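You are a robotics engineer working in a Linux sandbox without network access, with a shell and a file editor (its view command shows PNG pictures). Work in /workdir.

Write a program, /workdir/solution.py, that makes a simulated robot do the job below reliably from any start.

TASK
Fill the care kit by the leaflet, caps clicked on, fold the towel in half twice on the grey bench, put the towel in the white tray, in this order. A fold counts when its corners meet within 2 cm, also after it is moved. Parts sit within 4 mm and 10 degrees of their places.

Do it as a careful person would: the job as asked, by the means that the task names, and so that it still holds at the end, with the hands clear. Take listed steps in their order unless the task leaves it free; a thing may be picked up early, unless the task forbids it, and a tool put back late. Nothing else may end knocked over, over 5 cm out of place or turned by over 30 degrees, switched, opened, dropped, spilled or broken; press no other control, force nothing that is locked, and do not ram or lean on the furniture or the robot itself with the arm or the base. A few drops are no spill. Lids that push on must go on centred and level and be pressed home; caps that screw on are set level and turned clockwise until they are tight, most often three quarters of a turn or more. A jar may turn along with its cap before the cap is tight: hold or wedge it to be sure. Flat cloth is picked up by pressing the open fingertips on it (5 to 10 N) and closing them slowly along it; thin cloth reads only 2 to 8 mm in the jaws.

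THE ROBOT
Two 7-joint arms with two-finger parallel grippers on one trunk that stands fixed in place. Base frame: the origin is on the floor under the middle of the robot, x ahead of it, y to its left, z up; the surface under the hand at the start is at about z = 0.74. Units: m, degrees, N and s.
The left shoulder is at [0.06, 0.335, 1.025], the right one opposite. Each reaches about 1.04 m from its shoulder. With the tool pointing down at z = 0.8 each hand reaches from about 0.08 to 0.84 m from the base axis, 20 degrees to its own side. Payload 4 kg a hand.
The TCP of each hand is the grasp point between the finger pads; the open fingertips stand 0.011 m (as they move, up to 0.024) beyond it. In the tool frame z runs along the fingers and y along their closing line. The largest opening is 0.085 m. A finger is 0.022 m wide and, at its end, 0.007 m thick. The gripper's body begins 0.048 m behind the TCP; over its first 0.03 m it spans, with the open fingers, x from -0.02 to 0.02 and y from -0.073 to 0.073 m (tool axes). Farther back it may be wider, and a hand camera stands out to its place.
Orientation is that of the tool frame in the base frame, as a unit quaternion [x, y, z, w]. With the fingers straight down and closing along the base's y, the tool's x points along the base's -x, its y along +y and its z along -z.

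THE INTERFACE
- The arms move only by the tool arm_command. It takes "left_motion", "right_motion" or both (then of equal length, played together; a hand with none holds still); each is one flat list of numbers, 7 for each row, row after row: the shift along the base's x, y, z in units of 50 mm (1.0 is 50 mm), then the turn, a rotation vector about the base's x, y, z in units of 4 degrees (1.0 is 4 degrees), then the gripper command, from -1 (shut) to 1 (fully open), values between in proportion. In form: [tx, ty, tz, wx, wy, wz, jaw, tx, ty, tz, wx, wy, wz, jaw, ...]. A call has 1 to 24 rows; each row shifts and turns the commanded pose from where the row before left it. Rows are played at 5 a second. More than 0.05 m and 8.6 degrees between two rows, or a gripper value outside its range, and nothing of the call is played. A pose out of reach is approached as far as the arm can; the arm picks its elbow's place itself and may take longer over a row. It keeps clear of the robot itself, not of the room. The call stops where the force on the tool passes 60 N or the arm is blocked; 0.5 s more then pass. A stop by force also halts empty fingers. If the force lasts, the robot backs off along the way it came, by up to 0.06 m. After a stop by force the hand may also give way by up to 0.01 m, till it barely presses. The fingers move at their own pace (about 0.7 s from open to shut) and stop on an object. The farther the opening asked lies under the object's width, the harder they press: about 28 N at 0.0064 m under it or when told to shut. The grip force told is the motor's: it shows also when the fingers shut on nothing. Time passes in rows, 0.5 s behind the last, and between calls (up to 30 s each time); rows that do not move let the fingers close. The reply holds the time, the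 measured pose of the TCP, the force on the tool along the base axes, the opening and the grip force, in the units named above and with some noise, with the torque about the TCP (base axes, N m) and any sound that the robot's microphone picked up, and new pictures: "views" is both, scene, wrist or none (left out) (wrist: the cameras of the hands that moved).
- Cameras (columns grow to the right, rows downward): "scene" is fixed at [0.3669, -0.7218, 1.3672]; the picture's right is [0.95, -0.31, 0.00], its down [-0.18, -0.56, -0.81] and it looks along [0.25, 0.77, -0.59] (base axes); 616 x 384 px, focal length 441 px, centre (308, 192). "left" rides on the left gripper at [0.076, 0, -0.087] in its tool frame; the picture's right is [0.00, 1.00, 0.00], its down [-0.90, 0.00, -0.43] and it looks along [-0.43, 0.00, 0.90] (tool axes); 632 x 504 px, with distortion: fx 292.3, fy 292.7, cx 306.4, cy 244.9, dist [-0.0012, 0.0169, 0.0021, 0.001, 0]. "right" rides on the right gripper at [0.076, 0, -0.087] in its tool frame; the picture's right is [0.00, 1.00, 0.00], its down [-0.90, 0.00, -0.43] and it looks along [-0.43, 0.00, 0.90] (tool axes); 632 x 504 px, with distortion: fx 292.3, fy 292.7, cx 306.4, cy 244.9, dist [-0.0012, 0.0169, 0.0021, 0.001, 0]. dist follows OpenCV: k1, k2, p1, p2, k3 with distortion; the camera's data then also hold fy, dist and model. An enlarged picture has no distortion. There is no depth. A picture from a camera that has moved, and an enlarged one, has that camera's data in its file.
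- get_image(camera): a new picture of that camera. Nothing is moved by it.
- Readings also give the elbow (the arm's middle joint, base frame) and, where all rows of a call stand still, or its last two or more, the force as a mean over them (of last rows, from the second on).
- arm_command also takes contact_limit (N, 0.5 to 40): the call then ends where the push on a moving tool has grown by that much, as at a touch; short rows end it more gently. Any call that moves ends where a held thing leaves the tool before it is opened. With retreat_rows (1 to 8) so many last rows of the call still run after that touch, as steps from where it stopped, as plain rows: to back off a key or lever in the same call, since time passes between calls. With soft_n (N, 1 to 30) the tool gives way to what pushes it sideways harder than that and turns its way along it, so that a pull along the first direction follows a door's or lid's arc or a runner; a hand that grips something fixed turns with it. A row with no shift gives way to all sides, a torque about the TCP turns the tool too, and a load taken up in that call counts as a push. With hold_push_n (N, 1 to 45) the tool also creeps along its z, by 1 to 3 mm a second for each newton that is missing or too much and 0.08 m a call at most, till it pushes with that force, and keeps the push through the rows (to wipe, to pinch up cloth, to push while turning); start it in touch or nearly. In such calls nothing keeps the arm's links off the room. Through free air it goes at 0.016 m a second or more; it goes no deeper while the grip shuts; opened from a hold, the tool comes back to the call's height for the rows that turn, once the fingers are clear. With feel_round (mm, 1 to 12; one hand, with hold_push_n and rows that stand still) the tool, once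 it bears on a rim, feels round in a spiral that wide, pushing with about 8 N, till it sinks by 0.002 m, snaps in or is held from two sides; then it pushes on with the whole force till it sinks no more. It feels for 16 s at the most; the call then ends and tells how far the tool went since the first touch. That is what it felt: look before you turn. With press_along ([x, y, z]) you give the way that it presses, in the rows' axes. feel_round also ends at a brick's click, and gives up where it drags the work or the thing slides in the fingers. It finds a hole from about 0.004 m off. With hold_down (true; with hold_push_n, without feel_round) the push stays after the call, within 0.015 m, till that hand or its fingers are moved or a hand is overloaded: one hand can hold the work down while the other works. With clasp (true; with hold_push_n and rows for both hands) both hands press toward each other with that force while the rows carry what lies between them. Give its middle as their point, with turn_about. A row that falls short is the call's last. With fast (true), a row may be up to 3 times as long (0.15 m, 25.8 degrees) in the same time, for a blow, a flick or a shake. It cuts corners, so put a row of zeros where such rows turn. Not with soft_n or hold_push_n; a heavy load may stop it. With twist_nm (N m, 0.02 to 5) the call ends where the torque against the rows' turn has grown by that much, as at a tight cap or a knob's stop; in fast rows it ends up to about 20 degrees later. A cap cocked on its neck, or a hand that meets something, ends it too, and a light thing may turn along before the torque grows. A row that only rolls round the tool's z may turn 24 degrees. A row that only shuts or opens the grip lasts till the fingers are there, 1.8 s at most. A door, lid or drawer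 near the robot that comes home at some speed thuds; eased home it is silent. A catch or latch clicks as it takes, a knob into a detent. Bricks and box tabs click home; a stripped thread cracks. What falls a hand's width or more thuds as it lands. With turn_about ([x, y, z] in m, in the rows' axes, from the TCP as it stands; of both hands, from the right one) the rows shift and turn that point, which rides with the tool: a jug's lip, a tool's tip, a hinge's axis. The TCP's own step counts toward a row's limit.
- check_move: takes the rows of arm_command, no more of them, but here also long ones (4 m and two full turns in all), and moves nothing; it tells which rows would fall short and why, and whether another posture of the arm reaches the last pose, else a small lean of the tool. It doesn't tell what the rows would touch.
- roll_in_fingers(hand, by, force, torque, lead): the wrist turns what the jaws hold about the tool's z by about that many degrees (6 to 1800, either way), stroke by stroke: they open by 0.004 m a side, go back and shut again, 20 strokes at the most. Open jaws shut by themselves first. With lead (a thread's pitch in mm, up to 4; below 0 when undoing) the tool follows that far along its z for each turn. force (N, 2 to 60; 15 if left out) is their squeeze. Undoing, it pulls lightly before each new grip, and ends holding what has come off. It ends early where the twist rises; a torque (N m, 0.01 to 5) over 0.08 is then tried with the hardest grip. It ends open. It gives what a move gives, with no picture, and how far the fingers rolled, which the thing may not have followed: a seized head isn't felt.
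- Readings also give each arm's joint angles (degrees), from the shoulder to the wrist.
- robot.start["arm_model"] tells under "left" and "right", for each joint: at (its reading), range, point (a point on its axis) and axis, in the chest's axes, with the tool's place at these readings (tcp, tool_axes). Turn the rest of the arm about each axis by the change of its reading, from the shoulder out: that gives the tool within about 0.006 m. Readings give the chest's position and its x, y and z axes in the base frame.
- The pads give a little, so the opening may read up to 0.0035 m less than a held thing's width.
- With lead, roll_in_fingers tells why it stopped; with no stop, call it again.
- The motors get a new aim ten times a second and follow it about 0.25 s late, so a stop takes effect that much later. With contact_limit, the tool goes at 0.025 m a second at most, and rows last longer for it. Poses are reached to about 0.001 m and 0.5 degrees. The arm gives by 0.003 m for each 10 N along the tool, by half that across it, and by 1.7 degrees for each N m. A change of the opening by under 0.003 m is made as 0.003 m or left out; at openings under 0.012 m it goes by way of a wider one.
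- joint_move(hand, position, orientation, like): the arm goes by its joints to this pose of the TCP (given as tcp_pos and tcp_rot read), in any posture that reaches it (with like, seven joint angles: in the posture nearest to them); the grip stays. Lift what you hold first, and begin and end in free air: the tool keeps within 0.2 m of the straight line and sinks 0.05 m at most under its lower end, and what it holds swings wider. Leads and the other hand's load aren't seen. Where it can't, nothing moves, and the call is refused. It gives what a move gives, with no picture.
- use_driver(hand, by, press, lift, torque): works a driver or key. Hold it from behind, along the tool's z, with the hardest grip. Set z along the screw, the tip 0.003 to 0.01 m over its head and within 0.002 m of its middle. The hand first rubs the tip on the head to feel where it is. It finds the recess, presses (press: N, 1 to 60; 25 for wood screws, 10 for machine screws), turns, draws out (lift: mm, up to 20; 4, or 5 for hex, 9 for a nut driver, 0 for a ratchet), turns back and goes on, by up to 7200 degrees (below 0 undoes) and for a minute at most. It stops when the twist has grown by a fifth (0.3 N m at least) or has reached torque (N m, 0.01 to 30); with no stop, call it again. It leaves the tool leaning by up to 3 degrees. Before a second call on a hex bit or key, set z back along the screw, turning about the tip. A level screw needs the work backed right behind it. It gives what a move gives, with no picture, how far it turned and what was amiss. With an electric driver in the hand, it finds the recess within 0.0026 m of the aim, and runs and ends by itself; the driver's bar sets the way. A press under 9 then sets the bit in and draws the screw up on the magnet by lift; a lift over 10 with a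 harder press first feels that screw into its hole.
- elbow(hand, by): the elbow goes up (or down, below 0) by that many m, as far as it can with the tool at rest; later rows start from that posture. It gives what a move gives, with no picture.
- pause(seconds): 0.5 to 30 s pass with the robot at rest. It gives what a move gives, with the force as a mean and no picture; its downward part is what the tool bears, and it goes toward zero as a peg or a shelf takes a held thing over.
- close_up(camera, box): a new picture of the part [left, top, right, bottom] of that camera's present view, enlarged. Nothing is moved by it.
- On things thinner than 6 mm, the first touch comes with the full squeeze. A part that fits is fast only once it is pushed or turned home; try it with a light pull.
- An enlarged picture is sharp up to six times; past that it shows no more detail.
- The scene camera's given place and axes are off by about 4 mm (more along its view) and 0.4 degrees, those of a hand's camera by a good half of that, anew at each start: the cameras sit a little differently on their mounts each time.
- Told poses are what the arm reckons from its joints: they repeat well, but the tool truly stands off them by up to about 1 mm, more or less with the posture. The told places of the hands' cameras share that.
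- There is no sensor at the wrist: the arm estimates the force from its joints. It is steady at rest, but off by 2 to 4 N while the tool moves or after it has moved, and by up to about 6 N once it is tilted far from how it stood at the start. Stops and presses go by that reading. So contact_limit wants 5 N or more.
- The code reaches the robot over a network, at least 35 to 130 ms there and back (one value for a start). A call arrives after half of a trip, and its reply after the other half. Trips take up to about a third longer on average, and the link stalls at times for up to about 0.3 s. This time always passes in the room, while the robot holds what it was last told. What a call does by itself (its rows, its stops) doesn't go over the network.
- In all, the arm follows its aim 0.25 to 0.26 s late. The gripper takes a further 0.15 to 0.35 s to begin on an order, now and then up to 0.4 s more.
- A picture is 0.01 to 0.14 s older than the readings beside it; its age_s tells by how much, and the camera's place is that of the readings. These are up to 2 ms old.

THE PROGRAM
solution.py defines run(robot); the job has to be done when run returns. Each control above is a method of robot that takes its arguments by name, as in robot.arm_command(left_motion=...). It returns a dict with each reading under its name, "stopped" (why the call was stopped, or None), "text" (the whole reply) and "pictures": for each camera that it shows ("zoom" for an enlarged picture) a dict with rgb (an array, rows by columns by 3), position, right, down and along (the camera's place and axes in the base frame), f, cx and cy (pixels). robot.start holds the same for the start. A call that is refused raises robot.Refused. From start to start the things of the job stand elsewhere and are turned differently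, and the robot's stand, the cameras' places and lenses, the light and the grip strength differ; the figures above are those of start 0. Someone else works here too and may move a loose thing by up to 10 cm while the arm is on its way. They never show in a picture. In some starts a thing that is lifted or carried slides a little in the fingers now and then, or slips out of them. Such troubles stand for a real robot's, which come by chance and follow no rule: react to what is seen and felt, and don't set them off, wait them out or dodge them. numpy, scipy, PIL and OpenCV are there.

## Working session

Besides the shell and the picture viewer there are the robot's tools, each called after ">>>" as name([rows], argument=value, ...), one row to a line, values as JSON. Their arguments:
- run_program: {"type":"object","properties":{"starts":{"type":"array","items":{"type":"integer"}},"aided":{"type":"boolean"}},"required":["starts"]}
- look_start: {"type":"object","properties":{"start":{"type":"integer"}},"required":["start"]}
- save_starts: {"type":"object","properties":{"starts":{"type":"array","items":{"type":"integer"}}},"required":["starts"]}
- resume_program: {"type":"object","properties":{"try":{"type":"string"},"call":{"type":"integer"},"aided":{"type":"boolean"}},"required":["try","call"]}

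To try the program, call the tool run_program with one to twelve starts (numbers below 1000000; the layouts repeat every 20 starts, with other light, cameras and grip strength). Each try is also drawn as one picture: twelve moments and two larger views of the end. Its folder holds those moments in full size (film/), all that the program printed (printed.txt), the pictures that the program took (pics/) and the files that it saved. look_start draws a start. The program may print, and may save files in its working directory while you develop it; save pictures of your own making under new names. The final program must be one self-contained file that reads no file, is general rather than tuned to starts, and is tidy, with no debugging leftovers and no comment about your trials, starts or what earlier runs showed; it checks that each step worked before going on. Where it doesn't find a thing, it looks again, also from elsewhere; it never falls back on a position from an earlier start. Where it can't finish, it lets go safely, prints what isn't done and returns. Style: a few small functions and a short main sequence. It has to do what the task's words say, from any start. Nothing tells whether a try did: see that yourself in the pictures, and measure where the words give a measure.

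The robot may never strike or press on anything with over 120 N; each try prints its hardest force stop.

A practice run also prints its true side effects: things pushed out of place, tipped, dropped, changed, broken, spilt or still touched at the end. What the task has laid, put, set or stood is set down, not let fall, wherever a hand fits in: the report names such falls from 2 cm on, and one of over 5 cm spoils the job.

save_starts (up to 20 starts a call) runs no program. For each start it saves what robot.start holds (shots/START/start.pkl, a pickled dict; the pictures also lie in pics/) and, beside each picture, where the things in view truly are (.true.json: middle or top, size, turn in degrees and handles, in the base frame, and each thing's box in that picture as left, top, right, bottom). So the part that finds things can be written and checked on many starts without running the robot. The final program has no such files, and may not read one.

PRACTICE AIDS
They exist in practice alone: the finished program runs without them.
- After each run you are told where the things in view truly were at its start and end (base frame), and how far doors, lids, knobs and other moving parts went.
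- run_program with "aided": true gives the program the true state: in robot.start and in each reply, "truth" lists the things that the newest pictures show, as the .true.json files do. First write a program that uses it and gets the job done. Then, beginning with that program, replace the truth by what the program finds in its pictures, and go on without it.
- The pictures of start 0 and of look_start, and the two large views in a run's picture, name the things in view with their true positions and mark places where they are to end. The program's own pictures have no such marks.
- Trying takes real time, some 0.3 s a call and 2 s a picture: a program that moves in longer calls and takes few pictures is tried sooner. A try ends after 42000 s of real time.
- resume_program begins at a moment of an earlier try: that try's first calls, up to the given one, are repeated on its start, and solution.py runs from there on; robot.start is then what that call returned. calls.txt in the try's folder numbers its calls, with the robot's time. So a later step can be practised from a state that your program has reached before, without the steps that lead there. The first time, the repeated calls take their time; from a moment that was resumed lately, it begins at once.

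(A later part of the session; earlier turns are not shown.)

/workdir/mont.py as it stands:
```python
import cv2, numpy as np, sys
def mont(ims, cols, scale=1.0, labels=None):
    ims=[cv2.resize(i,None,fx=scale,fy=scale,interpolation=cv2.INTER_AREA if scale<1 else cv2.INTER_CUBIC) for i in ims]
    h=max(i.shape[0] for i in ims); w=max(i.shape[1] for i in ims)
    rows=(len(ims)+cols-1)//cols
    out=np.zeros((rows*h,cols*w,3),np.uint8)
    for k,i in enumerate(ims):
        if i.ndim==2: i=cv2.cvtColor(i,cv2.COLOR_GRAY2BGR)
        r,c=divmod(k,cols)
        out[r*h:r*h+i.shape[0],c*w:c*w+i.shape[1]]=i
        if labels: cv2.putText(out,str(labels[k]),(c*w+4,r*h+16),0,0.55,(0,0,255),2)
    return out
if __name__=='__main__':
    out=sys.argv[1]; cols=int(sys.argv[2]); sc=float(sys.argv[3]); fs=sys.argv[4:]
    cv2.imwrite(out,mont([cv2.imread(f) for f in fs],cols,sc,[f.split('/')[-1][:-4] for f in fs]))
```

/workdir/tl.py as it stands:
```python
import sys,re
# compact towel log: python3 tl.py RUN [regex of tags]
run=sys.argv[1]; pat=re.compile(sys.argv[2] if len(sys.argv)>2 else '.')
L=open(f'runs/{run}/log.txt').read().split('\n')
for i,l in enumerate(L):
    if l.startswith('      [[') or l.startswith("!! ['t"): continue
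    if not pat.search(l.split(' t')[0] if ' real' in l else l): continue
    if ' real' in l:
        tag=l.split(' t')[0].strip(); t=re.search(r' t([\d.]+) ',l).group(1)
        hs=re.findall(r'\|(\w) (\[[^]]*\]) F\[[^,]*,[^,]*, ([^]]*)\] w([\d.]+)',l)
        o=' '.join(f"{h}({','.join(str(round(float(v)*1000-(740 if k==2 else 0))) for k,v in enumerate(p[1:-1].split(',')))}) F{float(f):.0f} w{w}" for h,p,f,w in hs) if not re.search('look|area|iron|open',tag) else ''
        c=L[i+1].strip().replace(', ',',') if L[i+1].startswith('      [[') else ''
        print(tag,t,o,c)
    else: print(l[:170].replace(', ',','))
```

```bash
cd /workdir && for s in 0 1 2 5 7 8; do echo "== $s"; python3 tl.py 042_start$s 'CYCLE|span|shut|drawn|arc|moved|down|undone|open|FOLD|gripped|off|SPOILT|FAILED|!!' | tail -26; done
```

```text
== 0
CYCLE (0.01,0.011,0.044,8.0)
down 14.0 l(677,215,24) F10 w44.2 r(705,91,23) F9 w44.5 [[703,96,1],[685,200,1],[529,181,1],[552,93,1]] 0.29 0.817
shut 16.8 l(658,211,26) F8 w3.5 r(686,87,24) F8 w4.8 [[685,98,10],[683,184,3],[529,182,1],[551,92,1]] 0.25 0.808
span 0.173
drawn 35.3 l(628,274,74) F-0 w3.5 r(629,98,74) F-1 w4.5 [[630,91,55],[645,263,58],[393,293,1],[455,7,1]] 0.7 0.812
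open 41.8  [[676,66,10],[673,229,1],[401,298,1],[456,10,1]] 0.78 0.769
down 53.2 l(434,297,23) F10 w44.5 r(489,25,23) F7 w44.2 [[676,66,10],[673,229,1],[401,298,0],[457,11,1]] 0.77 0.769
shut 56.5 l(455,301,26) F11 w2.6 r(510,30,26) F5 w3.2 [[678,64,8],[673,229,1],[440,306,0],[496,20,1]] 0.67 0.767
span 0.282
drawn 71.3 l(614,363,75) F0 w2.6 r(615,80,74) F-1 w2.9 [[383,71,8],[381,360,5],[605,369,39],[610,73,35]] 0.79 0.804
arc 73.7 l(532,364,113) F-0 w2.6 r(533,80,112) F-2 w2.9 [[383,71,8],[381,360,5],[525,370,76],[529,73,73]] 0.56 0.842
moved [[-7.0,-21.0],[-1.0,1.0]]
arc 76.5 l(434,343,53) F1 w2.6 r(441,82,53) F-0 w2.9 [[381,71,8],[382,360,5],[426,350,17],[434,75,14]] 0.5 0.782
moved [[1.0,10.0],[-2.0,0.0]]
down 79.1 l(432,352,27) F8 w2.6 r(435,82,27) F5 w2.9 [[378,72,7],[383,362,5],[419,358,1],[421,75,2]] 0.51 0.763
undone 82.5 l(412,352,24) F8 w46.1 r(415,82,24) F3 w46.7 [[371,74,7],[377,363,1],[388,357,2],[391,76,2]] 0.52 0.759
open 84.0  [[371,74,8],[376,363,2],[390,359,4],[391,76,3]] 0.52 0.76
FOLD1 87.7 l(461,160,352) F-0 w85.1 r(480,-250,280) F-1 w85.1 [[371,74,8],[376,363,2],[390,359,4],[391,76,3]] 0.52 0.76
gripped 107.1 l(412,422,37) F2 w3.5 r(481,-549,280) F-1 w85.1 [[376,148,8],[381,416,20],[392,423,38],[396,153,3]] 0.49 0.778
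off 115.5 l(413,134,131) F-1 w18.2 r(481,-549,279) F-1 w85.1 [[377,148,9],[374,155,28],[388,142,13],[394,153,3]] 0.24 0.769
FOLD2 124.7 l(385,215,353) F0 w85.1 r(480,-250,279) F-0 w85.1 [[377,148,9],[374,155,28],[388,142,13],[394,153,3]] 0.24 0.769
== 1
CYCLE (0.016,0.011,0.044,8.0)
down 13.5 l(545,134,25) F9 w45.2 r(607,27,26) F6 w44.9 [[604,26,1],[563,114,1],[413,59,2],[461,-17,1]] 0.29 0.824
shut 16.5 l(529,123,28) F10 w2.7 r(590,17,28) F9 w7.7 [[582,25,5],[560,111,14],[413,60,2],[460,-18,1]] 0.26 0.821
span 0.182
drawn 34.8 l(567,234,75) F-1 w2.7 r(568,47,74) F-1 w2.7 [[571,55,29],[583,200,50],[328,260,3],[380,-26,1]] 0.72 0.818
open 40.5  [[655,32,3],[589,184,1],[327,261,2],[381,-26,1]] 0.86 0.758
down 51.6 l(367,259,24) F9 w44.0 r(419,-12,23) F10 w44.4 [[655,32,3],[589,184,1],[327,261,1],[382,-25,1]] 0.86 0.758
shut 54.6 l(388,262,26) F12 w6.0 r(439,-7,26) F6 w2.0 [[656,32,3],[589,184,1],[363,269,1],[414,-19,1]] 0.77 0.761
span 0.278
drawn 69.5 l(549,311,74) F1 w2.4 r(550,31,74) F-1 w2.0 [[335,29,1],[335,310,1],[534,322,25],[534,28,23]] 0.74 0.803
arc 71.9 l(473,311,107) F0 w2.4 r(473,31,107) F0 w2.0 [[335,29,1],[335,310,1],[460,323,58],[466,29,53]] 0.55 0.837
moved [[14.0,-14.0],[13.0,5.0]]
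arc 74.5 l(401,297,52) F1 w2.4 r(400,36,51) F0 w2.0 [[333,28,1],[336,310,1],[387,308,4],[389,33,3]] 0.5 0.781
moved [[1.0,1.0],[-2.0,-1.0]]
down 77.1 l(401,297,27) F15 w2.4 r(395,34,27) F6 w2.0 [[336,28,1],[339,314,1],[395,317,2],[393,34,1]] 0.49 0.763
undone 80.1 l(379,298,24) F5 w46.1 r(376,36,24) F6 w46.4 [[321,32,1],[309,312,1],[364,318,2],[373,32,3]] 0.51 0.757
open 81.8  [[321,28,1],[309,311,1],[364,318,3],[371,31,4]] 0.51 0.76
FOLD1 85.6 l(400,110,352) F1 w85.2 r(481,-251,279) F-0 w84.8 [[321,28,1],[309,311,1],[364,318,3],[371,31,4]] 0.51 0.76
gripped 104.8 l(338,372,36) F-2 w0.9 r(481,-551,279) F-1 w84.8 [[313,105,1],[317,368,9],[369,390,13],[363,107,4]] 0.48 0.771
!! stopped in row 11 (left hand): the held thing left the tool; the commanded pose is now the measured one {'left': [0.341,0.114,0.778,179.89,0.067,35.0,0.0]}
SPOILT stopped in row 11 (left hand): the held thing left the tool; the commanded pose is now the measured one
open 112.7  [[313,104,1],[326,249,16],[337,307,41],[363,106,4]] 0.4 0.796
== 2
CYCLE (0.024,0.011,0.044,8.0)
down 13.6 l(607,114,23) F8 w44.4 r(627,3,24) F3 w44.0 [[628,-3,4],[615,99,1],[460,92,2],[479,2,1]] 0.29 0.81
shut 16.1 l(588,110,26) F8 w8.0 r(608,1,27) F7 w6.5 [[608,1,13],[605,103,3],[460,93,2],[477,2,1]] 0.26 0.81
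span 0.184
drawn 34.4 l(602,184,75) F0 w8.0 r(601,-2,74) F0 w6.0 [[602,-4,61],[616,164,57],[359,193,2],[429,-90,1]] 0.72 0.811
open 39.8  [[632,-13,14],[627,152,1],[361,193,3],[438,-89,1]] 0.81 0.765
down 50.2 l(411,199,23) F8 w44.0 r(479,-67,24) F6 w44.9 [[632,-13,14],[627,152,1],[361,192,3],[438,-89,1]] 0.81 0.765
shut 53.0 l(432,203,25) F12 w6.0 r(499,-62,26) F8 w2.4 [[635,-14,14],[628,154,1],[403,203,9],[477,-79,1]] 0.7 0.764
span 0.278
drawn 68.0 l(574,261,75) F0 w2.4 r(575,-18,75) F-2 w2.4 [[356,-29,5],[354,253,1],[553,267,31],[561,-27,25]] 0.73 0.804
arc 70.2 l(506,261,101) F2 w2.4 r(505,-18,101) F-1 w2.4 [[356,-29,5],[354,253,1],[490,267,53],[500,-26,49]] 0.57 0.831
moved [[4.0,-16.0],[0.0,2.0]]
arc 72.8 l(430,244,50) F0 w2.4 r(428,-17,50) F-1 w2.4 [[351,-30,5],[356,253,1],[413,252,5],[414,-25,4]] 0.51 0.779
moved [[1.0,0.0],[-6.0,-2.0]]
down 75.3 l(429,243,27) F9 w2.4 r(420,-20,27) F7 w2.4 [[347,-29,6],[365,247,4],[416,238,2],[417,-27,1]] 0.5 0.761
undone 78.5 l(408,243,24) F6 w46.4 r(400,-20,24) F3 w46.7 [[332,-23,7],[347,251,1],[376,239,1],[392,-26,3]] 0.5 0.757
open 80.0  [[331,-25,7],[343,253,1],[369,250,4],[390,-27,3]] 0.51 0.759
FOLD1 83.7 l(433,60,352) F1 w85.2 r(479,-259,281) F-1 w85.2 [[331,-25,7],[343,253,1],[369,250,4],[390,-27,3]] 0.51 0.759
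gripped 103.0 l(381,322,36) F1 w10.0 r(480,-550,281) F-1 w85.2 [[350,50,6],[355,324,30],[380,314,34],[408,54,3]] 0.47 0.778
off 111.5 l(388,41,130) F2 w18.0 r(480,-550,281) F-1 w85.2 [[351,48,6],[358,54,15],[376,53,18],[408,55,3]] 0.25 0.781
FOLD2 114.2 l(360,123,352) F-1 w84.8 r(479,-258,281) F-2 w85.2 [[351,48,6],[358,54,15],[376,53,18],[408,55,3]] 0.25 0.781
== 5
CYCLE (0.01,0.011,0.032,8.0)
down 13.6 l(530,105,24) F9 w44.7 r(584,-1,26) F10 w44.7 [[585,0,2],[542,93,1],[397,36,2],[442,-38,1]] 0.29 0.818
shut 16.6 l(512,95,27) F9 w4.5 r(566,-10,28) F9 w4.5 [[565,-8,11],[533,88,3],[396,36,2],[441,-39,1]] 0.25 0.812
span 0.19
drawn 35.5 l(518,191,75) F1 w4.5 r(518,-4,75) F-0 w4.5 [[517,-6,57],[540,162,45],[285,227,2],[314,-63,2]] 0.71 0.815
open 42.0  [[559,-8,15],[563,139,1],[289,216,2],[337,-73,2]] 0.81 0.761
down 53.0 l(317,212,25) F9 w32.4 r(360,-60,25) F8 w32.1 [[559,-8,15],[563,139,1],[289,216,0],[338,-72,1]] 0.8 0.761
shut 55.4 l(331,214,26) F10 w2.7 r(374,-57,26) F9 w1.5 [[559,-11,15],[562,139,1],[318,222,0],[361,-67,1]] 0.74 0.761
span 0.274
drawn 70.4 l(518,259,74) F2 w2.7 r(518,-16,74) F-0 w1.5 [[266,-14,14],[281,276,1],[505,266,43],[502,1,34]] 0.84 0.805
arc 73.0 l(423,260,123) F2 w2.7 r(424,-17,122) F-1 w1.5 [[265,-14,14],[282,276,1],[412,266,90],[409,3,81]] 0.59 0.852
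moved [[6.0,8.0],[-15.0,13.0]]
arc 76.0 l(325,264,55) F1 w2.7 r(306,-6,55) F-1 w1.5 [[264,-15,12],[281,276,1],[315,272,22],[293,15,14]] 0.48 0.783
moved [[1.0,-0.0],[2.0,-1.0]]
down 78.6 l(324,264,27) F12 w2.7 r(305,-6,27) F9 w1.5 [[263,-15,8],[289,283,1],[310,272,2],[286,11,2]] 0.47 0.765
undone 81.0 l(310,265,26) F10 w34.5 r(290,-5,25) F7 w34.5 [[257,-15,1],[286,285,1],[283,274,1],[270,8,1]] 0.49 0.757
open 82.6  [[256,-15,3],[284,284,1],[280,273,5],[267,-9,3]] 0.49 0.757
FOLD1 86.5 l(350,59,351) F-1 w85.2 r(481,-259,279) F-1 w84.9 [[256,-15,3],[284,284,1],[280,273,5],[267,-9,3]] 0.49 0.757
gripped 105.7 l(299,321,35) F5 w2.4 r(481,-551,280) F-1 w84.9 [[275,37,4],[284,318,32],[279,315,30],[286,44,3]] 0.49 0.772
!! fell short {'left': [0.305,0.05,0.778,181.693,-1.034,34.985,0.0]}
SPOILT fell short
!! fell short {'left': [0.304,0.144,0.79,180.924,-0.119,14.704,0.0]}
open 114.3  [[281,28,4],[289,122,15],[285,106,23],[291,36,3]] 0.35 0.774
== 7
CYCLE (0.024,0.011,0.032,8.0)
down 13.9 l(614,74,24) F8 w44.0 r(643,-26,24) F5 w44.3 [[647,-32,3],[620,62,1],[468,40,2],[494,-46,1]] 0.28 0.805
shut 16.9 l(594,69,27) F9 w3.1 r(624,-32,26) F7 w3.1 [[625,-40,1],[605,62,1],[468,40,2],[493,-46,1]] 0.25 0.802
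span 0.18
drawn 35.0 l(678,130,74) F1 w2.8 r(678,-50,74) F0 w3.1 [[677,-64,50],[699,120,42],[444,177,1],[477,-111,1]] 0.72 0.813
open 40.8  [[699,-76,4],[695,121,1],[445,175,2],[473,-114,1]] 0.81 0.763
down 51.9 l(488,171,25) F10 w32.5 r(514,-99,25) F8 w32.9 [[699,-76,4],[695,121,1],[446,175,2],[474,-114,1]] 0.81 0.763
shut 54.5 l(503,172,26) F10 w2.5 r(529,-97,26) F9 w2.5 [[700,-78,4],[695,121,1],[478,179,7],[503,-109,1]] 0.74 0.763
span 0.277
drawn 69.3 l(663,211,75) F0 w2.5 r(663,-68,75) F-0 w2.5 [[448,-82,10],[447,206,1],[647,219,28],[649,-76,25]] 0.73 0.805
arc 71.8 l(582,211,112) F-1 w2.5 r(582,-68,111) F1 w2.5 [[448,-82,10],[446,206,1],[575,219,60],[576,-75,58]] 0.52 0.842
moved [[18.0,-15.0],[12.0,-2.0]]
arc 74.4 l(511,194,54) F1 w2.5 r(505,-70,53) F0 w2.5 [[441,-83,11],[451,205,1],[496,204,5],[503,-80,6]] 0.48 0.783
moved [[3.0,-1.0],[-6.0,-1.0]]
down 77.1 l(510,192,27) F8 w2.5 r(497,-73,27) F7 w2.5 [[435,-79,8],[454,214,1],[485,196,2],[507,-64,1]] 0.48 0.765
undone 79.5 l(496,193,26) F6 w34.7 r(481,-73,26) F5 w34.7 [[411,-78,10],[438,220,1],[459,199,2],[480,-63,4]] 0.51 0.762
open 81.1  [[410,-77,11],[436,218,1],[458,197,5],[477,-66,4]] 0.5 0.763
FOLD1 85.1 l(511,11,354) F-1 w85.3 r(480,-310,280) F-0 w85.3 [[410,-77,11],[436,218,1],[458,197,5],[477,-66,4]] 0.5 0.763
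gripped 104.5 l(456,273,38) F1 w0.0 r(480,-552,280) F0 w85.3 [[435,-10,10],[443,267,-1],[455,249,14],[500,8,5]] 0.5 0.766
SPOILT the towel is not in the fingers
open 114.1  [[435,-10,11],[430,264,-22],[453,263,3],[500,8,5]] 0.5 0.766
== 8
CYCLE (0.01,0.011,0.044,4.0)
down 13.9 l(456,86,25) F11 w45.1 r(513,3,25) F8 w44.3 [[514,-2,2],[481,76,1],[321,21,2],[375,-54,1]] 0.29 0.807
shut 17.2 l(440,74,29) F8 w3.5 r(496,-8,28) F8 w7.6 [[497,-8,13],[479,66,2],[321,21,2],[374,-54,1]] 0.26 0.804
span 0.15
drawn 37.0 l(517,158,74) F1 w3.2 r(518,-2,76) F1 w3.5 [[518,-5,60],[534,112,4],[283,222,3],[336,-66,1]] 0.69 0.808
open 42.9  [[545,-12,9],[518,90,1],[296,228,3],[340,-62,1]] 0.74 0.767
down 61.3 l(332,222,23) F4 w45.6 r(369,-52,23) F9 w44.3 [[545,-12,9],[518,90,1],[295,227,0],[341,-61,0]] 0.74 0.767
shut 64.7 l(353,225,26) F18 w6.5 r(389,-49,25) F9 w4.9 [[550,-12,8],[519,92,1],[330,232,4],[376,-57,0]] 0.66 0.767
span 0.281
drawn 80.3 l(505,262,74) F-2 w2.4 r(505,-20,75) F-1 w2.4 [[276,-14,13],[286,278,2],[489,272,27],[498,-25,37]] 0.77 0.805
arc 82.7 l(423,262,113) F-1 w2.4 r(423,-20,113) F0 w2.4 [[276,-14,13],[286,278,2],[414,271,62],[416,-25,75]] 0.54 0.843
moved [[17.0,6.0],[-8.0,15.0]]
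arc 85.7 l(346,264,54) F0 w2.4 r(324,-10,52) F1 w2.4 [[276,-14,14],[286,278,2],[340,274,3],[316,-15,14]] 0.47 0.783
moved [[-1.0,1.0],[6.0,5.0]]
down 88.4 l(343,266,27) F7 w2.4 r(327,-4,26) F6 w2.4 [[278,-20,12],[286,277,2],[344,275,1],[311,-7,2]] 0.47 0.766
undone 91.3 l(321,268,25) F4 w45.6 r(305,-2,24) F6 w46.4 [[267,-19,1],[253,271,2],[307,278,2],[284,-4,3]] 0.5 0.764
open 92.9  [[268,-21,6],[253,271,2],[307,278,2],[284,-8,5]] 0.51 0.764
FOLD1 97.1 l(350,62,352) F-1 w82.9 r(480,-260,281) F1 w85.3 [[268,-21,6],[253,271,2],[307,278,2],[284,-8,5]] 0.51 0.764
gripped 117.5 l(296,322,37) F1 w2.4 r(481,-550,281) F1 w85.3 [[262,44,6],[257,320,-26],[311,323,36],[278,57,5]] 0.48 0.779
off 127.0 l(299,35,130) F-1 w18.4 r(481,-551,281) F0 w85.3 [[261,44,5],[238,292,1],[316,47,21],[276,56,5]] 0.36 0.773
FOLD2 133.4 l(271,116,353) F2 w85.3 r(481,-266,281) F1 w85.3 [[261,44,5],[238,292,1],[316,47,21],[276,56,5]] 0.36 0.773
```

```bash
cd /workdir && cat z1.py && python3 z1.py 4 0.55 runs/042_start*/snap_0[01].pkl
```

```text
import pickle,glob,sys,cv2,numpy as np
from sol import *
from mont import mont
ims=[];lab=[]
for f in sys.argv[3:]:
    d=pickle.load(open(f,'rb')); z=d['zoom']; im=z['rgb'][:,:,::-1].copy()
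    if d['truth']:
        for k,c in enumerate(d['truth']['own_corners']):
            u,v=project(z,np.array(c)); cv2.circle(im,(int(u),int(v)),6,(255,0,0),2); cv2.putText(im,f"{k}:{c[2]*1000-740:.0f}",(int(u)+6,int(v)),0,0.7,(255,0,0),2)
    ims.append(im); lab.append(f.split('/')[1][4:]+d['tag'])
cv2.imwrite('viz/a.png',mont(ims,int(sys.argv[1]),float(sys.argv[2]),lab))
```

View /workdir/viz/a.png

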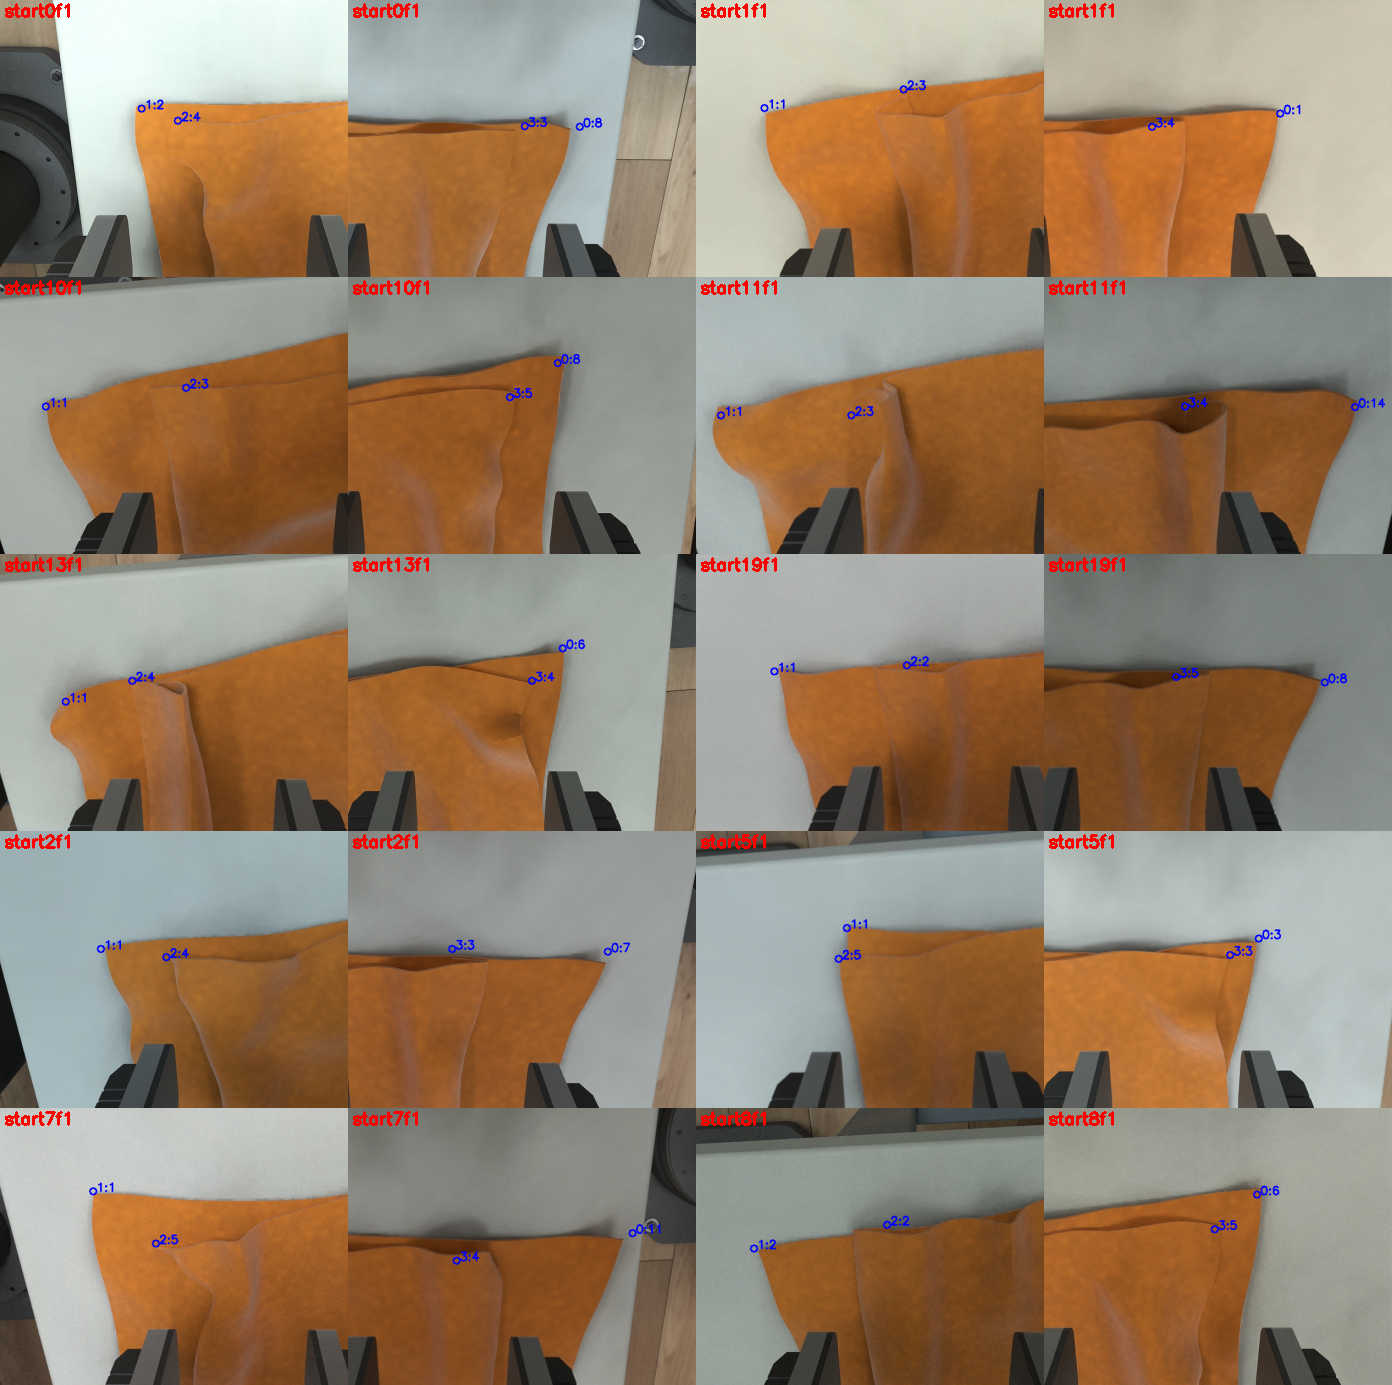

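```bash
cd /workdir; cat tl.py; ls runs | sed 's/_start.*//' | uniq -c | tr '\n' ' '; for d in runs/018_start*; do echo "== $d"; python3 tl.py $(basename $d) | cut -c1-220 | tail -22; done
```

```text
import sys,re
# compact towel log: python3 tl.py RUN [regex of tags]
run=sys.argv[1]; pat=re.compile(sys.argv[2] if len(sys.argv)>2 else '.')
L=open(f'runs/{run}/log.txt').read().split('\n')
for i,l in enumerate(L):
    if l.startswith('      [[') or l.startswith("!! ['t"): continue
    if not pat.search(l.split(' t')[0] if ' real' in l else l): continue
    if ' real' in l:
        tag=l.split(' t')[0].strip(); t=re.search(r' t([\d.]+) ',l).group(1)
        hs=re.findall(r'\|(\w) (\[[^]]*\]) F\[[^,]*,[^,]*, ([^]]*)\] w([\d.]+)',l)
        o=' '.join(f"{h}({','.join(str(round(float(v)*1000-(740 if k==2 else 0))) for k,v in enumerate(p[1:-1].split(',')))}) F{float(f):.0f} w{w}" for h,p,f,w in hs) if not re.search('look|area|iron|open',tag) else ''
        c=L[i+1].strip().replace(', ',',') if L[i+1].startswith('      [[') else ''
        print(tag,t,o,c)
    else: print(l[:170].replace(', ',','))
      1 002       1 003       1 004       1 005       3 006       1 007       1 008       6 009       6 010       2 011       4 012       4 013       8 014       8 015       2 016       4 017       6 018       6 019       1 020       1 021       1 022       1 023       1 024       1 025       1 026       1 027       1 028       1 029       1 030       1 031       1 032       1 033       6 034       1 035       1 036       1 037       1 038       1 039      12 040      12 041      12 042 == runs/018_start1
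open 132.1  [[412,325,5],[399,309,1],[406,9,7],[428,29,3]] 0.52 0.763
ironed 133.5  [[411,323,5],[397,304,1],[417,5,7],[432,26,5]] 0.53 0.758
fold1 area 0.0454 139.3  [[411,323,5],[397,304,1],[417,5,7],[432,27,5]] 0.53 0.758
[([0.419,0.0],88,0.91),([0.566,0.015],71,0.16),([0.543,0.309],93,0.96),([0.418,0.32],117,0.03)]
down 146.3 l(541,169,26) F5 w36.0 r(410,160,25) F1 w36.4 [[412,322,5],[398,304,1],[417,5,7],[432,27,5]] 0.53 0.758
shut 148.4 l(542,169,26) F7 w0.0 r(411,160,27) F3 w2.4 [[435,317,3],[402,291,1],[408,23,7],[436,30,4]] 0.5 0.762
hung 151.4 l(540,170,186) F-2 w0.0 r(411,159,188) F0 w2.4 [[429,320,6],[404,167,30],[378,182,36],[429,29,7]] 0.3 0.915
laid 155.9 l(545,86,36) F2 w0.0 r(415,86,38) F-0 w2.4 [[428,320,5],[393,213,3],[370,200,7],[429,28,7]] 0.34 0.781
open 157.7  [[428,320,5],[393,214,4],[371,202,8],[429,28,7]] 0.34 0.782
ironed 159.1  [[425,317,5],[388,201,4],[368,188,6],[432,22,7]] 0.34 0.78
fold2 area 0.0291 164.8  [[420,310,5],[383,184,4],[363,171,6],[436,16,7]] 0.35 0.779
[([0.465,0.018],108,0.04),([0.464,0.304],122,0.08),([0.416,0.311],74,0.51),([0.364,0.167],112,0.06)]
down 169.7 l(419,167,350) F-1 w85.2 r(481,45,28) F0 w44.4 [[420,310,5],[383,184,4],[363,171,6],[437,16,9]] 0.35 0.779
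shut 171.3 l(419,167,350) F-1 w85.2 r(481,45,29) F1 w2.4 [[423,302,6],[385,177,4],[365,164,7],[437,24,27]] 0.33 0.78
!! fell short {'right': [0.449,0.139,0.934,198.453,0.0,0.0,0.0]}
carried 174.8 l(419,167,350) F-0 w85.2 r(471,74,80) F-2 w2.4 [[423,302,6],[385,178,3],[365,166,8],[421,61,73]] 0.31 0.817
!! fell short {'right': [0.48,0.066,0.777,180.0,0.0,0.0,0.0]}
laid 175.9 l(419,167,350) F-0 w85.2 r(471,77,82) F-1 w2.4 [[423,302,6],[385,178,3],[365,166,8],[420,66,73]] 0.31 0.819
open 177.5  [[423,302,6],[385,177,4],[365,165,7],[428,5,6]] 0.36 0.781
ironed 178.9  [[423,302,6],[385,177,4],[365,165,7],[428,5,6]] 0.36 0.781
end area 0.0302 182.4  [[423,302,6],[385,177,4],[365,165,7],[428,5,6]] 0.36 0.781
[([0.426,0.001],89,0.18),([0.467,0.001],118,0.09),([0.469,0.295],119,0.11),([0.419,0.302],76,0.57)]
== runs/018_start15
span 0.265
laid 108.8 l(310,249,30) F1 w2.4 r(310,-17,32) F2 w2.9 [[575,275,1],[311,252,24],[311,-23,21],[563,-15,1]] 0.91 0.764
open 110.4  [[575,275,1],[296,246,25],[294,-25,19],[563,-15,1]] 0.94 0.765
notflat area 0.0804 116.3  [[575,275,1],[294,247,24],[292,-26,16],[563,-15,1]] 0.94 0.764
[([0.284,-0.028],72,0.33),([0.562,-0.024],92,0.58),([0.569,0.278],77,0.46),([0.285,0.257],80,0.49)]
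down 123.1 l(427,256,25) F6 w28.3 r(430,-16,25) F8 w28.1 [[575,275,1],[294,247,24],[292,-27,15],[563,-15,1]] 0.94 0.764
shut 125.2 l(428,256,25) F7 w1.9 r(431,-18,27) F11 w6.5 [[559,279,1],[305,253,23],[297,-30,11],[552,-17,1]] 0.9 0.765
hung 128.3 l(427,256,191) F-2 w1.9 r(429,-16,190) F1 w1.6 [[424,279,34],[402,254,39],[417,-30,30],[427,-15,42]] 0.12 0.914
laid 132.7 l(537,252,32) F2 w1.9 r(537,-20,31) F-0 w1.6 [[418,273,12],[415,251,29],[408,-38,7],[430,-12,5]] 0.5 0.769
open 134.2  [[415,273,10],[411,251,26],[408,-38,8],[430,-11,6]] 0.5 0.766
fold1 area 0.0428 140.0  [[415,273,10],[411,251,26],[408,-38,8],[430,-11,6]] 0.5 0.766
[([0.404,-0.041],78,0.65),([0.533,-0.039],101,0.31),([0.54,0.257],96,0.89),([0.411,0.273],97,0.46)]
down 146.8 l(529,117,26) F0 w28.1 r(408,117,26) F7 w28.1 [[418,272,11],[415,251,27],[410,-36,8],[432,-10,6]] 0.52 0.767
shut 148.8 l(529,118,27) F4 w1.9 r(408,116,26) F5 w0.0 [[424,269,11],[421,248,27],[410,-30,8],[436,-9,3]] 0.49 0.767
hung 151.8 l(528,117,192) F-4 w1.6 r(408,116,190) F-0 w0.0 [[574,174,1],[552,178,9],[471,99,1],[505,99,10]] 0.16 0.916
laid 156.4 l(539,36,38) F2 w1.6 r(420,35,36) F0 w0.0 [[557,219,9],[521,210,13],[464,126,1],[527,126,1]] 0.25 0.778
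open 157.9  [[559,225,8],[523,216,14],[464,126,1],[527,127,1]] 0.25 0.784
fold2 area 0.0213 163.7  [[558,224,8],[522,214,13],[464,126,1],[527,127,1]] 0.25 0.782
[([0.556,0.029],101,0.67),([0.641,0.132],93,0.74),([0.557,0.226],123,0.0),([0.441,0.122],94,0.93)]
!! fell short {'right': [0.509,0.085,0.838,319.512,0.0,-0.0,0.044]}
!! fell short {'right': [0.509,0.085,0.768,319.512,0.0,-0.0,0.044]}
down 168.4 l(417,116,352) F0 w85.2 r(504,41,216) F-1 w44.4 [[558,224,8],[522,214,13],[464,126,1],[527,127,1]] 0.25 0.782
== runs/018_start18
open 132.2  [[438,420,10],[417,393,14],[413,111,10],[432,140,8]] 0.5 0.759
ironed 133.7  [[436,417,8],[417,389,14],[431,106,11],[447,136,9]] 0.5 0.758
fold1 area 0.0417 139.5  [[436,417,8],[417,389,14],[430,107,11],[447,136,9]] 0.5 0.758
[([0.427,0.108],91,0.81),([0.572,0.114],83,0.76),([0.548,0.411],83,0.88),([0.418,0.414],86,0.42)]
down 146.5 l(544,268,26) F4 w36.0 r(423,259,26) F2 w35.6 [[435,416,6],[418,387,14],[436,109,12],[451,138,9]] 0.51 0.757
shut 148.8 l(544,267,27) F5 w2.0 r(425,260,27) F5 w2.3 [[434,410,12],[418,377,14],[430,125,8],[456,145,3]] 0.45 0.767
hung 151.7 l(543,268,187) F-1 w2.0 r(424,259,187) F-2 w2.3 [[565,344,8],[431,272,40],[424,250,29],[532,235,11]] 0.15 0.914
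laid 156.3 l(540,187,37) F1 w2.0 r(421,187,39) F3 w2.3 [[566,356,9],[433,301,14],[416,306,1],[538,281,10]] 0.3 0.786
open 157.9  [[562,359,6],[431,302,13],[415,306,1],[538,281,10]] 0.32 0.781
ironed 159.2  [[591,342,7],[436,284,17],[423,299,1],[544,271,11]] 0.34 0.787
fold2 area 0.0288 165.1  [[591,342,7],[437,279,17],[422,294,1],[544,270,11]] 0.34 0.785
[([0.404,0.149],87,0.91),([0.628,0.297],116,0.18),([0.587,0.345],74,0.46),([0.422,0.295],89,0.93)]
down 171.7 l(417,268,352) F0 w85.1 r(512,162,28) F-0 w43.9 [[591,342,7],[437,279,17],[422,294,1],[544,270,11]] 0.34 0.783
shut 173.8 l(417,268,352) F0 w85.1 r(512,163,28) F1 w3.3 [[609,326,8],[438,265,17],[424,286,1],[545,259,12]] 0.31 0.781
!! fell short {'right': [0.514,0.257,0.935,355.614,7.914,10.314,0.0]}
carried 176.4 l(417,268,352) F0 w85.1 r(515,238,161) F-1 w3.3 [[620,316,4],[466,280,24],[466,295,18],[568,217,12]] 0.18 0.895
!! fell short {'right': [0.48,0.166,0.777,360.0,0.0,0.0,0.0]}
laid 177.3 l(417,268,352) F-0 w85.1 r(515,238,161) F-1 w3.3 [[620,316,4],[466,282,25],[466,298,19],[568,217,12]] 0.18 0.895
open 178.8  [[642,314,1],[462,276,9],[460,291,2],[572,219,12]] 0.24 0.853
ironed 180.2  [[642,314,1],[462,276,9],[460,291,2],[572,219,12]] 0.24 0.853
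end area 0.0192 185.9  [[642,314,1],[462,276,9],[460,291,2],[572,219,12]] 0.24 0.853
[([0.613,0.189],73,0.04),([0.647,0.309],61,0.07),([0.488,0.295],115,0.08),([0.441,0.279],113,0.06)]
== runs/018_start2
open 134.1  [[391,264,1],[409,-25,15],[412,-26,2],[437,267,1]] 0.53 0.756
ironed 135.4  [[401,267,1],[413,-24,14],[413,-24,1],[440,268,1]] 0.53 0.755
fold1 area 0.0442 141.2  [[402,268,1],[412,-23,14],[412,-24,1],[441,269,1]] 0.53 0.755
[([0.414,-0.029],82,0.49),([0.558,-0.036],82,0.82),([0.566,0.266],87,0.92),([0.402,0.269],80,0.61)]
down 148.0 l(548,115,24) F5 w43.5 r(419,118,24) F0 w43.2 [[410,269,1],[415,-21,14],[415,-22,1],[450,268,1]] 0.53 0.755
shut 150.3 l(547,114,26) F7 w3.2 r(420,118,26) F4 w2.4 [[409,250,1],[414,-3,15],[412,-5,1],[458,257,1]] 0.47 0.76
hung 153.0 l(547,116,182) F-1 w2.0 r(419,117,183) F-2 w2.4 [[415,113,24],[428,105,34],[601,74,1],[546,172,1]] 0.13 0.911
laid 157.4 l(545,37,37) F3 w2.0 r(417,35,38) F-2 w2.4 [[404,162,1],[429,100,4],[620,151,1],[594,205,8]] 0.33 0.782
open 159.1  [[399,163,1],[427,100,5],[617,163,1],[588,219,1]] 0.35 0.778
ironed 160.5  [[403,156,1],[430,98,4],[618,163,1],[592,199,24]] 0.35 0.779
fold2 area 0.0298 166.2  [[403,157,1],[430,98,4],[618,163,1],[591,199,27]] 0.35 0.777
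[([0.415,0.013],93,0.92),([0.559,0.011],126,0.03),([0.595,0.205],93,0.91),([0.404,0.158],76,0.52)]
down 170.9 l(419,118,350) F0 w85.2 r(541,27,28) F-1 w44.0 [[403,157,1],[430,98,4],[618,163,1],[594,199,21]] 0.35 0.781
shut 172.5 l(419,118,350) F0 w85.2 r(541,26,28) F1 w2.7 [[415,146,1],[433,88,4],[617,166,1],[606,182,4]] 0.33 0.776
!! fell short {'right': [0.515,0.125,0.934,193.581,0.0,0.0,0.0]}
carried 175.6 l(419,118,350) F0 w85.2 r(529,75,111) F-3 w2.4 [[401,137,1],[435,84,7],[615,174,1],[603,193,1]] 0.25 0.85
!! fell short {'right': [0.48,0.016,0.777,180.0,0.0,0.0,0.0]}
laid 176.5 l(419,118,350) F0 w85.2 r(529,75,111) F-3 w2.4 [[401,137,1],[435,84,7],[615,174,1],[603,193,1]] 0.25 0.849
open 178.0  [[405,146,1],[434,83,4],[615,173,1],[603,191,9]] 0.35 0.773
ironed 179.4  [[405,146,1],[434,83,4],[615,173,1],[603,191,9]] 0.35 0.773
end area 0.0298 183.2  [[405,146,1],[434,83,4],[615,173,1],[603,191,9]] 0.35 0.773
[([0.418,0.001],92,0.94),([0.639,0.137],125,0.04),([0.606,0.194],89,0.93),([0.407,0.147],75,0.4)]
== runs/018_start4
span 0.269
laid 106.0 l(358,303,30) F0 w2.3 r(360,31,29) F2 w2.3 [[625,325,1],[358,315,6],[360,14,6],[619,27,1]] 0.93 0.76
open 107.5  [[624,325,1],[345,312,1],[344,16,2],[619,27,1]] 0.96 0.755
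notflat area 0.0821 111.5  [[624,325,1],[345,312,1],[344,16,2],[619,27,1]] 0.96 0.755
[([0.346,0.012],79,0.72),([0.619,0.023],90,0.9),([0.623,0.326],78,0.67),([0.342,0.316],84,0.69)]
down 118.1 l(480,305,24) F7 w35.9 r(486,31,25) F8 w35.9 [[624,325,1],[345,311,1],[344,16,2],[619,27,1]] 0.96 0.755
shut 119.7 l(479,305,25) F5 w2.3 r(487,31,26) F8 w2.0 [[609,328,1],[354,312,1],[355,13,1],[612,27,1]] 0.9 0.755
hung 122.7 l(479,304,187) F-1 w2.3 r(486,30,187) F0 w2.0 [[472,322,31],[475,314,40],[481,16,30],[482,23,36]] 0.11 0.916
laid 127.6 l(535,303,33) F0 w2.3 r(537,30,32) F1 w2.0 [[409,321,1],[411,313,3],[407,14,6],[418,22,14]] 0.49 0.762
open 129.4  [[409,321,1],[411,312,3],[406,15,6],[417,23,13]] 0.51 0.756
fold1 area 0.0434 135.2  [[409,321,1],[411,312,3],[406,15,6],[417,23,13]] 0.51 0.756
[([0.406,0.011],88,0.95),([0.549,0.011],76,0.57),([0.548,0.313],83,0.87),([0.409,0.322],83,0.83)]
down 142.9 l(531,167,25) F3 w36.3 r(408,166,25) F3 w36.3 [[416,321,1],[420,312,3],[409,17,7],[420,25,14]] 0.5 0.756
shut 144.5 l(531,166,26) F6 w1.6 r(408,166,26) F4 w2.3 [[420,315,1],[419,296,4],[409,31,1],[421,30,8]] 0.45 0.767
hung 147.5 l(530,167,186) F-0 w1.6 r(409,166,188) F0 w2.3 [[518,237,6],[421,168,35],[417,166,31],[497,110,7]] 0.16 0.919
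laid 152.1 l(540,87,36) F1 w1.6 r(417,86,38) F1 w2.3 [[532,271,4],[424,212,3],[423,199,1],[500,145,1]] 0.31 0.772
open 153.6  [[532,272,5],[422,212,1],[422,199,1],[500,146,1]] 0.32 0.779
fold2 area 0.0268 159.4  [[532,272,5],[423,212,1],[422,199,1],[500,146,1]] 0.32 0.779
[([0.402,0.071],77,0.58),([0.597,0.222],119,0.12),([0.53,0.276],77,0.64),([0.417,0.222],100,0.4)]
!! fell short {'right': [0.499,0.09,0.838,358.711,0.0,-0.0,0.044]}
!! fell short {'right': [0.499,0.09,0.768,358.711,0.0,-0.0,0.044]}
down 164.0 l(416,167,351) F1 w83.1 r(498,79,210) F-0 w43.7 [[532,272,5],[423,212,1],[422,199,1],[500,146,1]] 0.32 0.779
== runs/018_start8
ironed 120.0  [[513,282,1],[235,255,14],[231,-33,1],[521,-9,1]] 0.95 0.756
notflat area 0.0806 126.0  [[513,282,1],[235,255,14],[234,-33,1],[520,-10,1]] 0.95 0.756
[([0.234,-0.037],75,0.42),([0.517,-0.012],108,0.27),([0.513,0.275],67,0.09),([0.233,0.266],72,0.34)]
down 132.8 l(374,259,25) F12 w28.9 r(377,-19,25) F8 w27.5 [[513,282,1],[235,255,14],[234,-33,1],[520,-10,1]] 0.95 0.756
shut 134.9 l(373,260,25) F6 w0.0 r(377,-18,26) F8 w2.4 [[498,284,1],[244,257,14],[247,-35,1],[499,-11,1]] 0.9 0.755
hung 138.0 l(373,259,189) F-0 w0.0 r(377,-18,190) F2 w2.4 [[501,174,1],[246,129,14],[312,-67,64],[375,-28,61]] 0.5 0.916
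laid 142.2 l(508,254,31) F-1 w0.0 r(508,-23,31) F1 w2.4 [[496,152,1],[255,119,14],[424,-111,1],[480,36,1]] 0.54 0.773
open 143.9  [[496,152,1],[255,119,14],[425,-111,1],[480,37,1]] 0.54 0.774
ironed 145.3  [[496,152,1],[255,119,14],[424,-111,1],[480,37,1]] 0.55 0.773
fold1 area 0.0451 151.4  [[496,152,1],[255,119,14],[424,-111,1],[480,37,1]] 0.55 0.773
[([0.427,-0.113],85,0.84),([0.523,-0.029],105,0.3),([0.495,0.147],70,0.18),([0.249,0.127],82,0.78)]
down 156.7 l(497,117,26) F6 w28.4 r(338,8,26) F5 w27.5 [[498,152,1],[255,119,14],[424,-111,1],[480,37,1]] 0.55 0.773
shut 158.4 l(498,118,26) F7 w0.0 r(339,9,26) F8 w2.7 [[510,139,1],[253,102,14],[400,-112,1],[480,37,1]] 0.55 0.774
hung 161.4 l(496,117,190) F-2 w0.0 r(338,9,190) F-1 w2.4 [[457,166,1],[315,-21,45],[286,-19,36],[478,23,1]] 0.34 0.91
laid 167.7 l(546,37,37) F-0 w0.0 r(356,36,38) F4 w2.4 [[472,199,1],[304,150,14],[284,151,18],[446,43,1]] 0.31 0.802
open 169.3  [[473,203,1],[302,162,8],[280,161,18],[446,46,2]] 0.32 0.803
ironed 170.8  [[473,203,1],[303,160,9],[281,159,18],[446,44,1]] 0.32 0.803
fold2 area 0.0261 174.9  [[473,203,1],[303,160,9],[281,159,18],[446,44,1]] 0.32 0.803
[([0.367,0.01],127,0.03),([0.443,0.041],77,0.27),([0.475,0.203],72,0.37),([0.327,0.212],122,0.07)]
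!! fell short {'right': [0.348,0.037,0.838,349.762,0.0,-0.0,0.044]}
!! fell short {'right': [0.348,0.037,0.768,349.762,0.0,-0.0,0.044]}
down 179.8 l(390,117,351) F0 w85.3 r(358,10,213) F1 w44.0 [[473,203,1],[303,160,9],[281,159,18],[446,44,1]] 0.32 0.803
```

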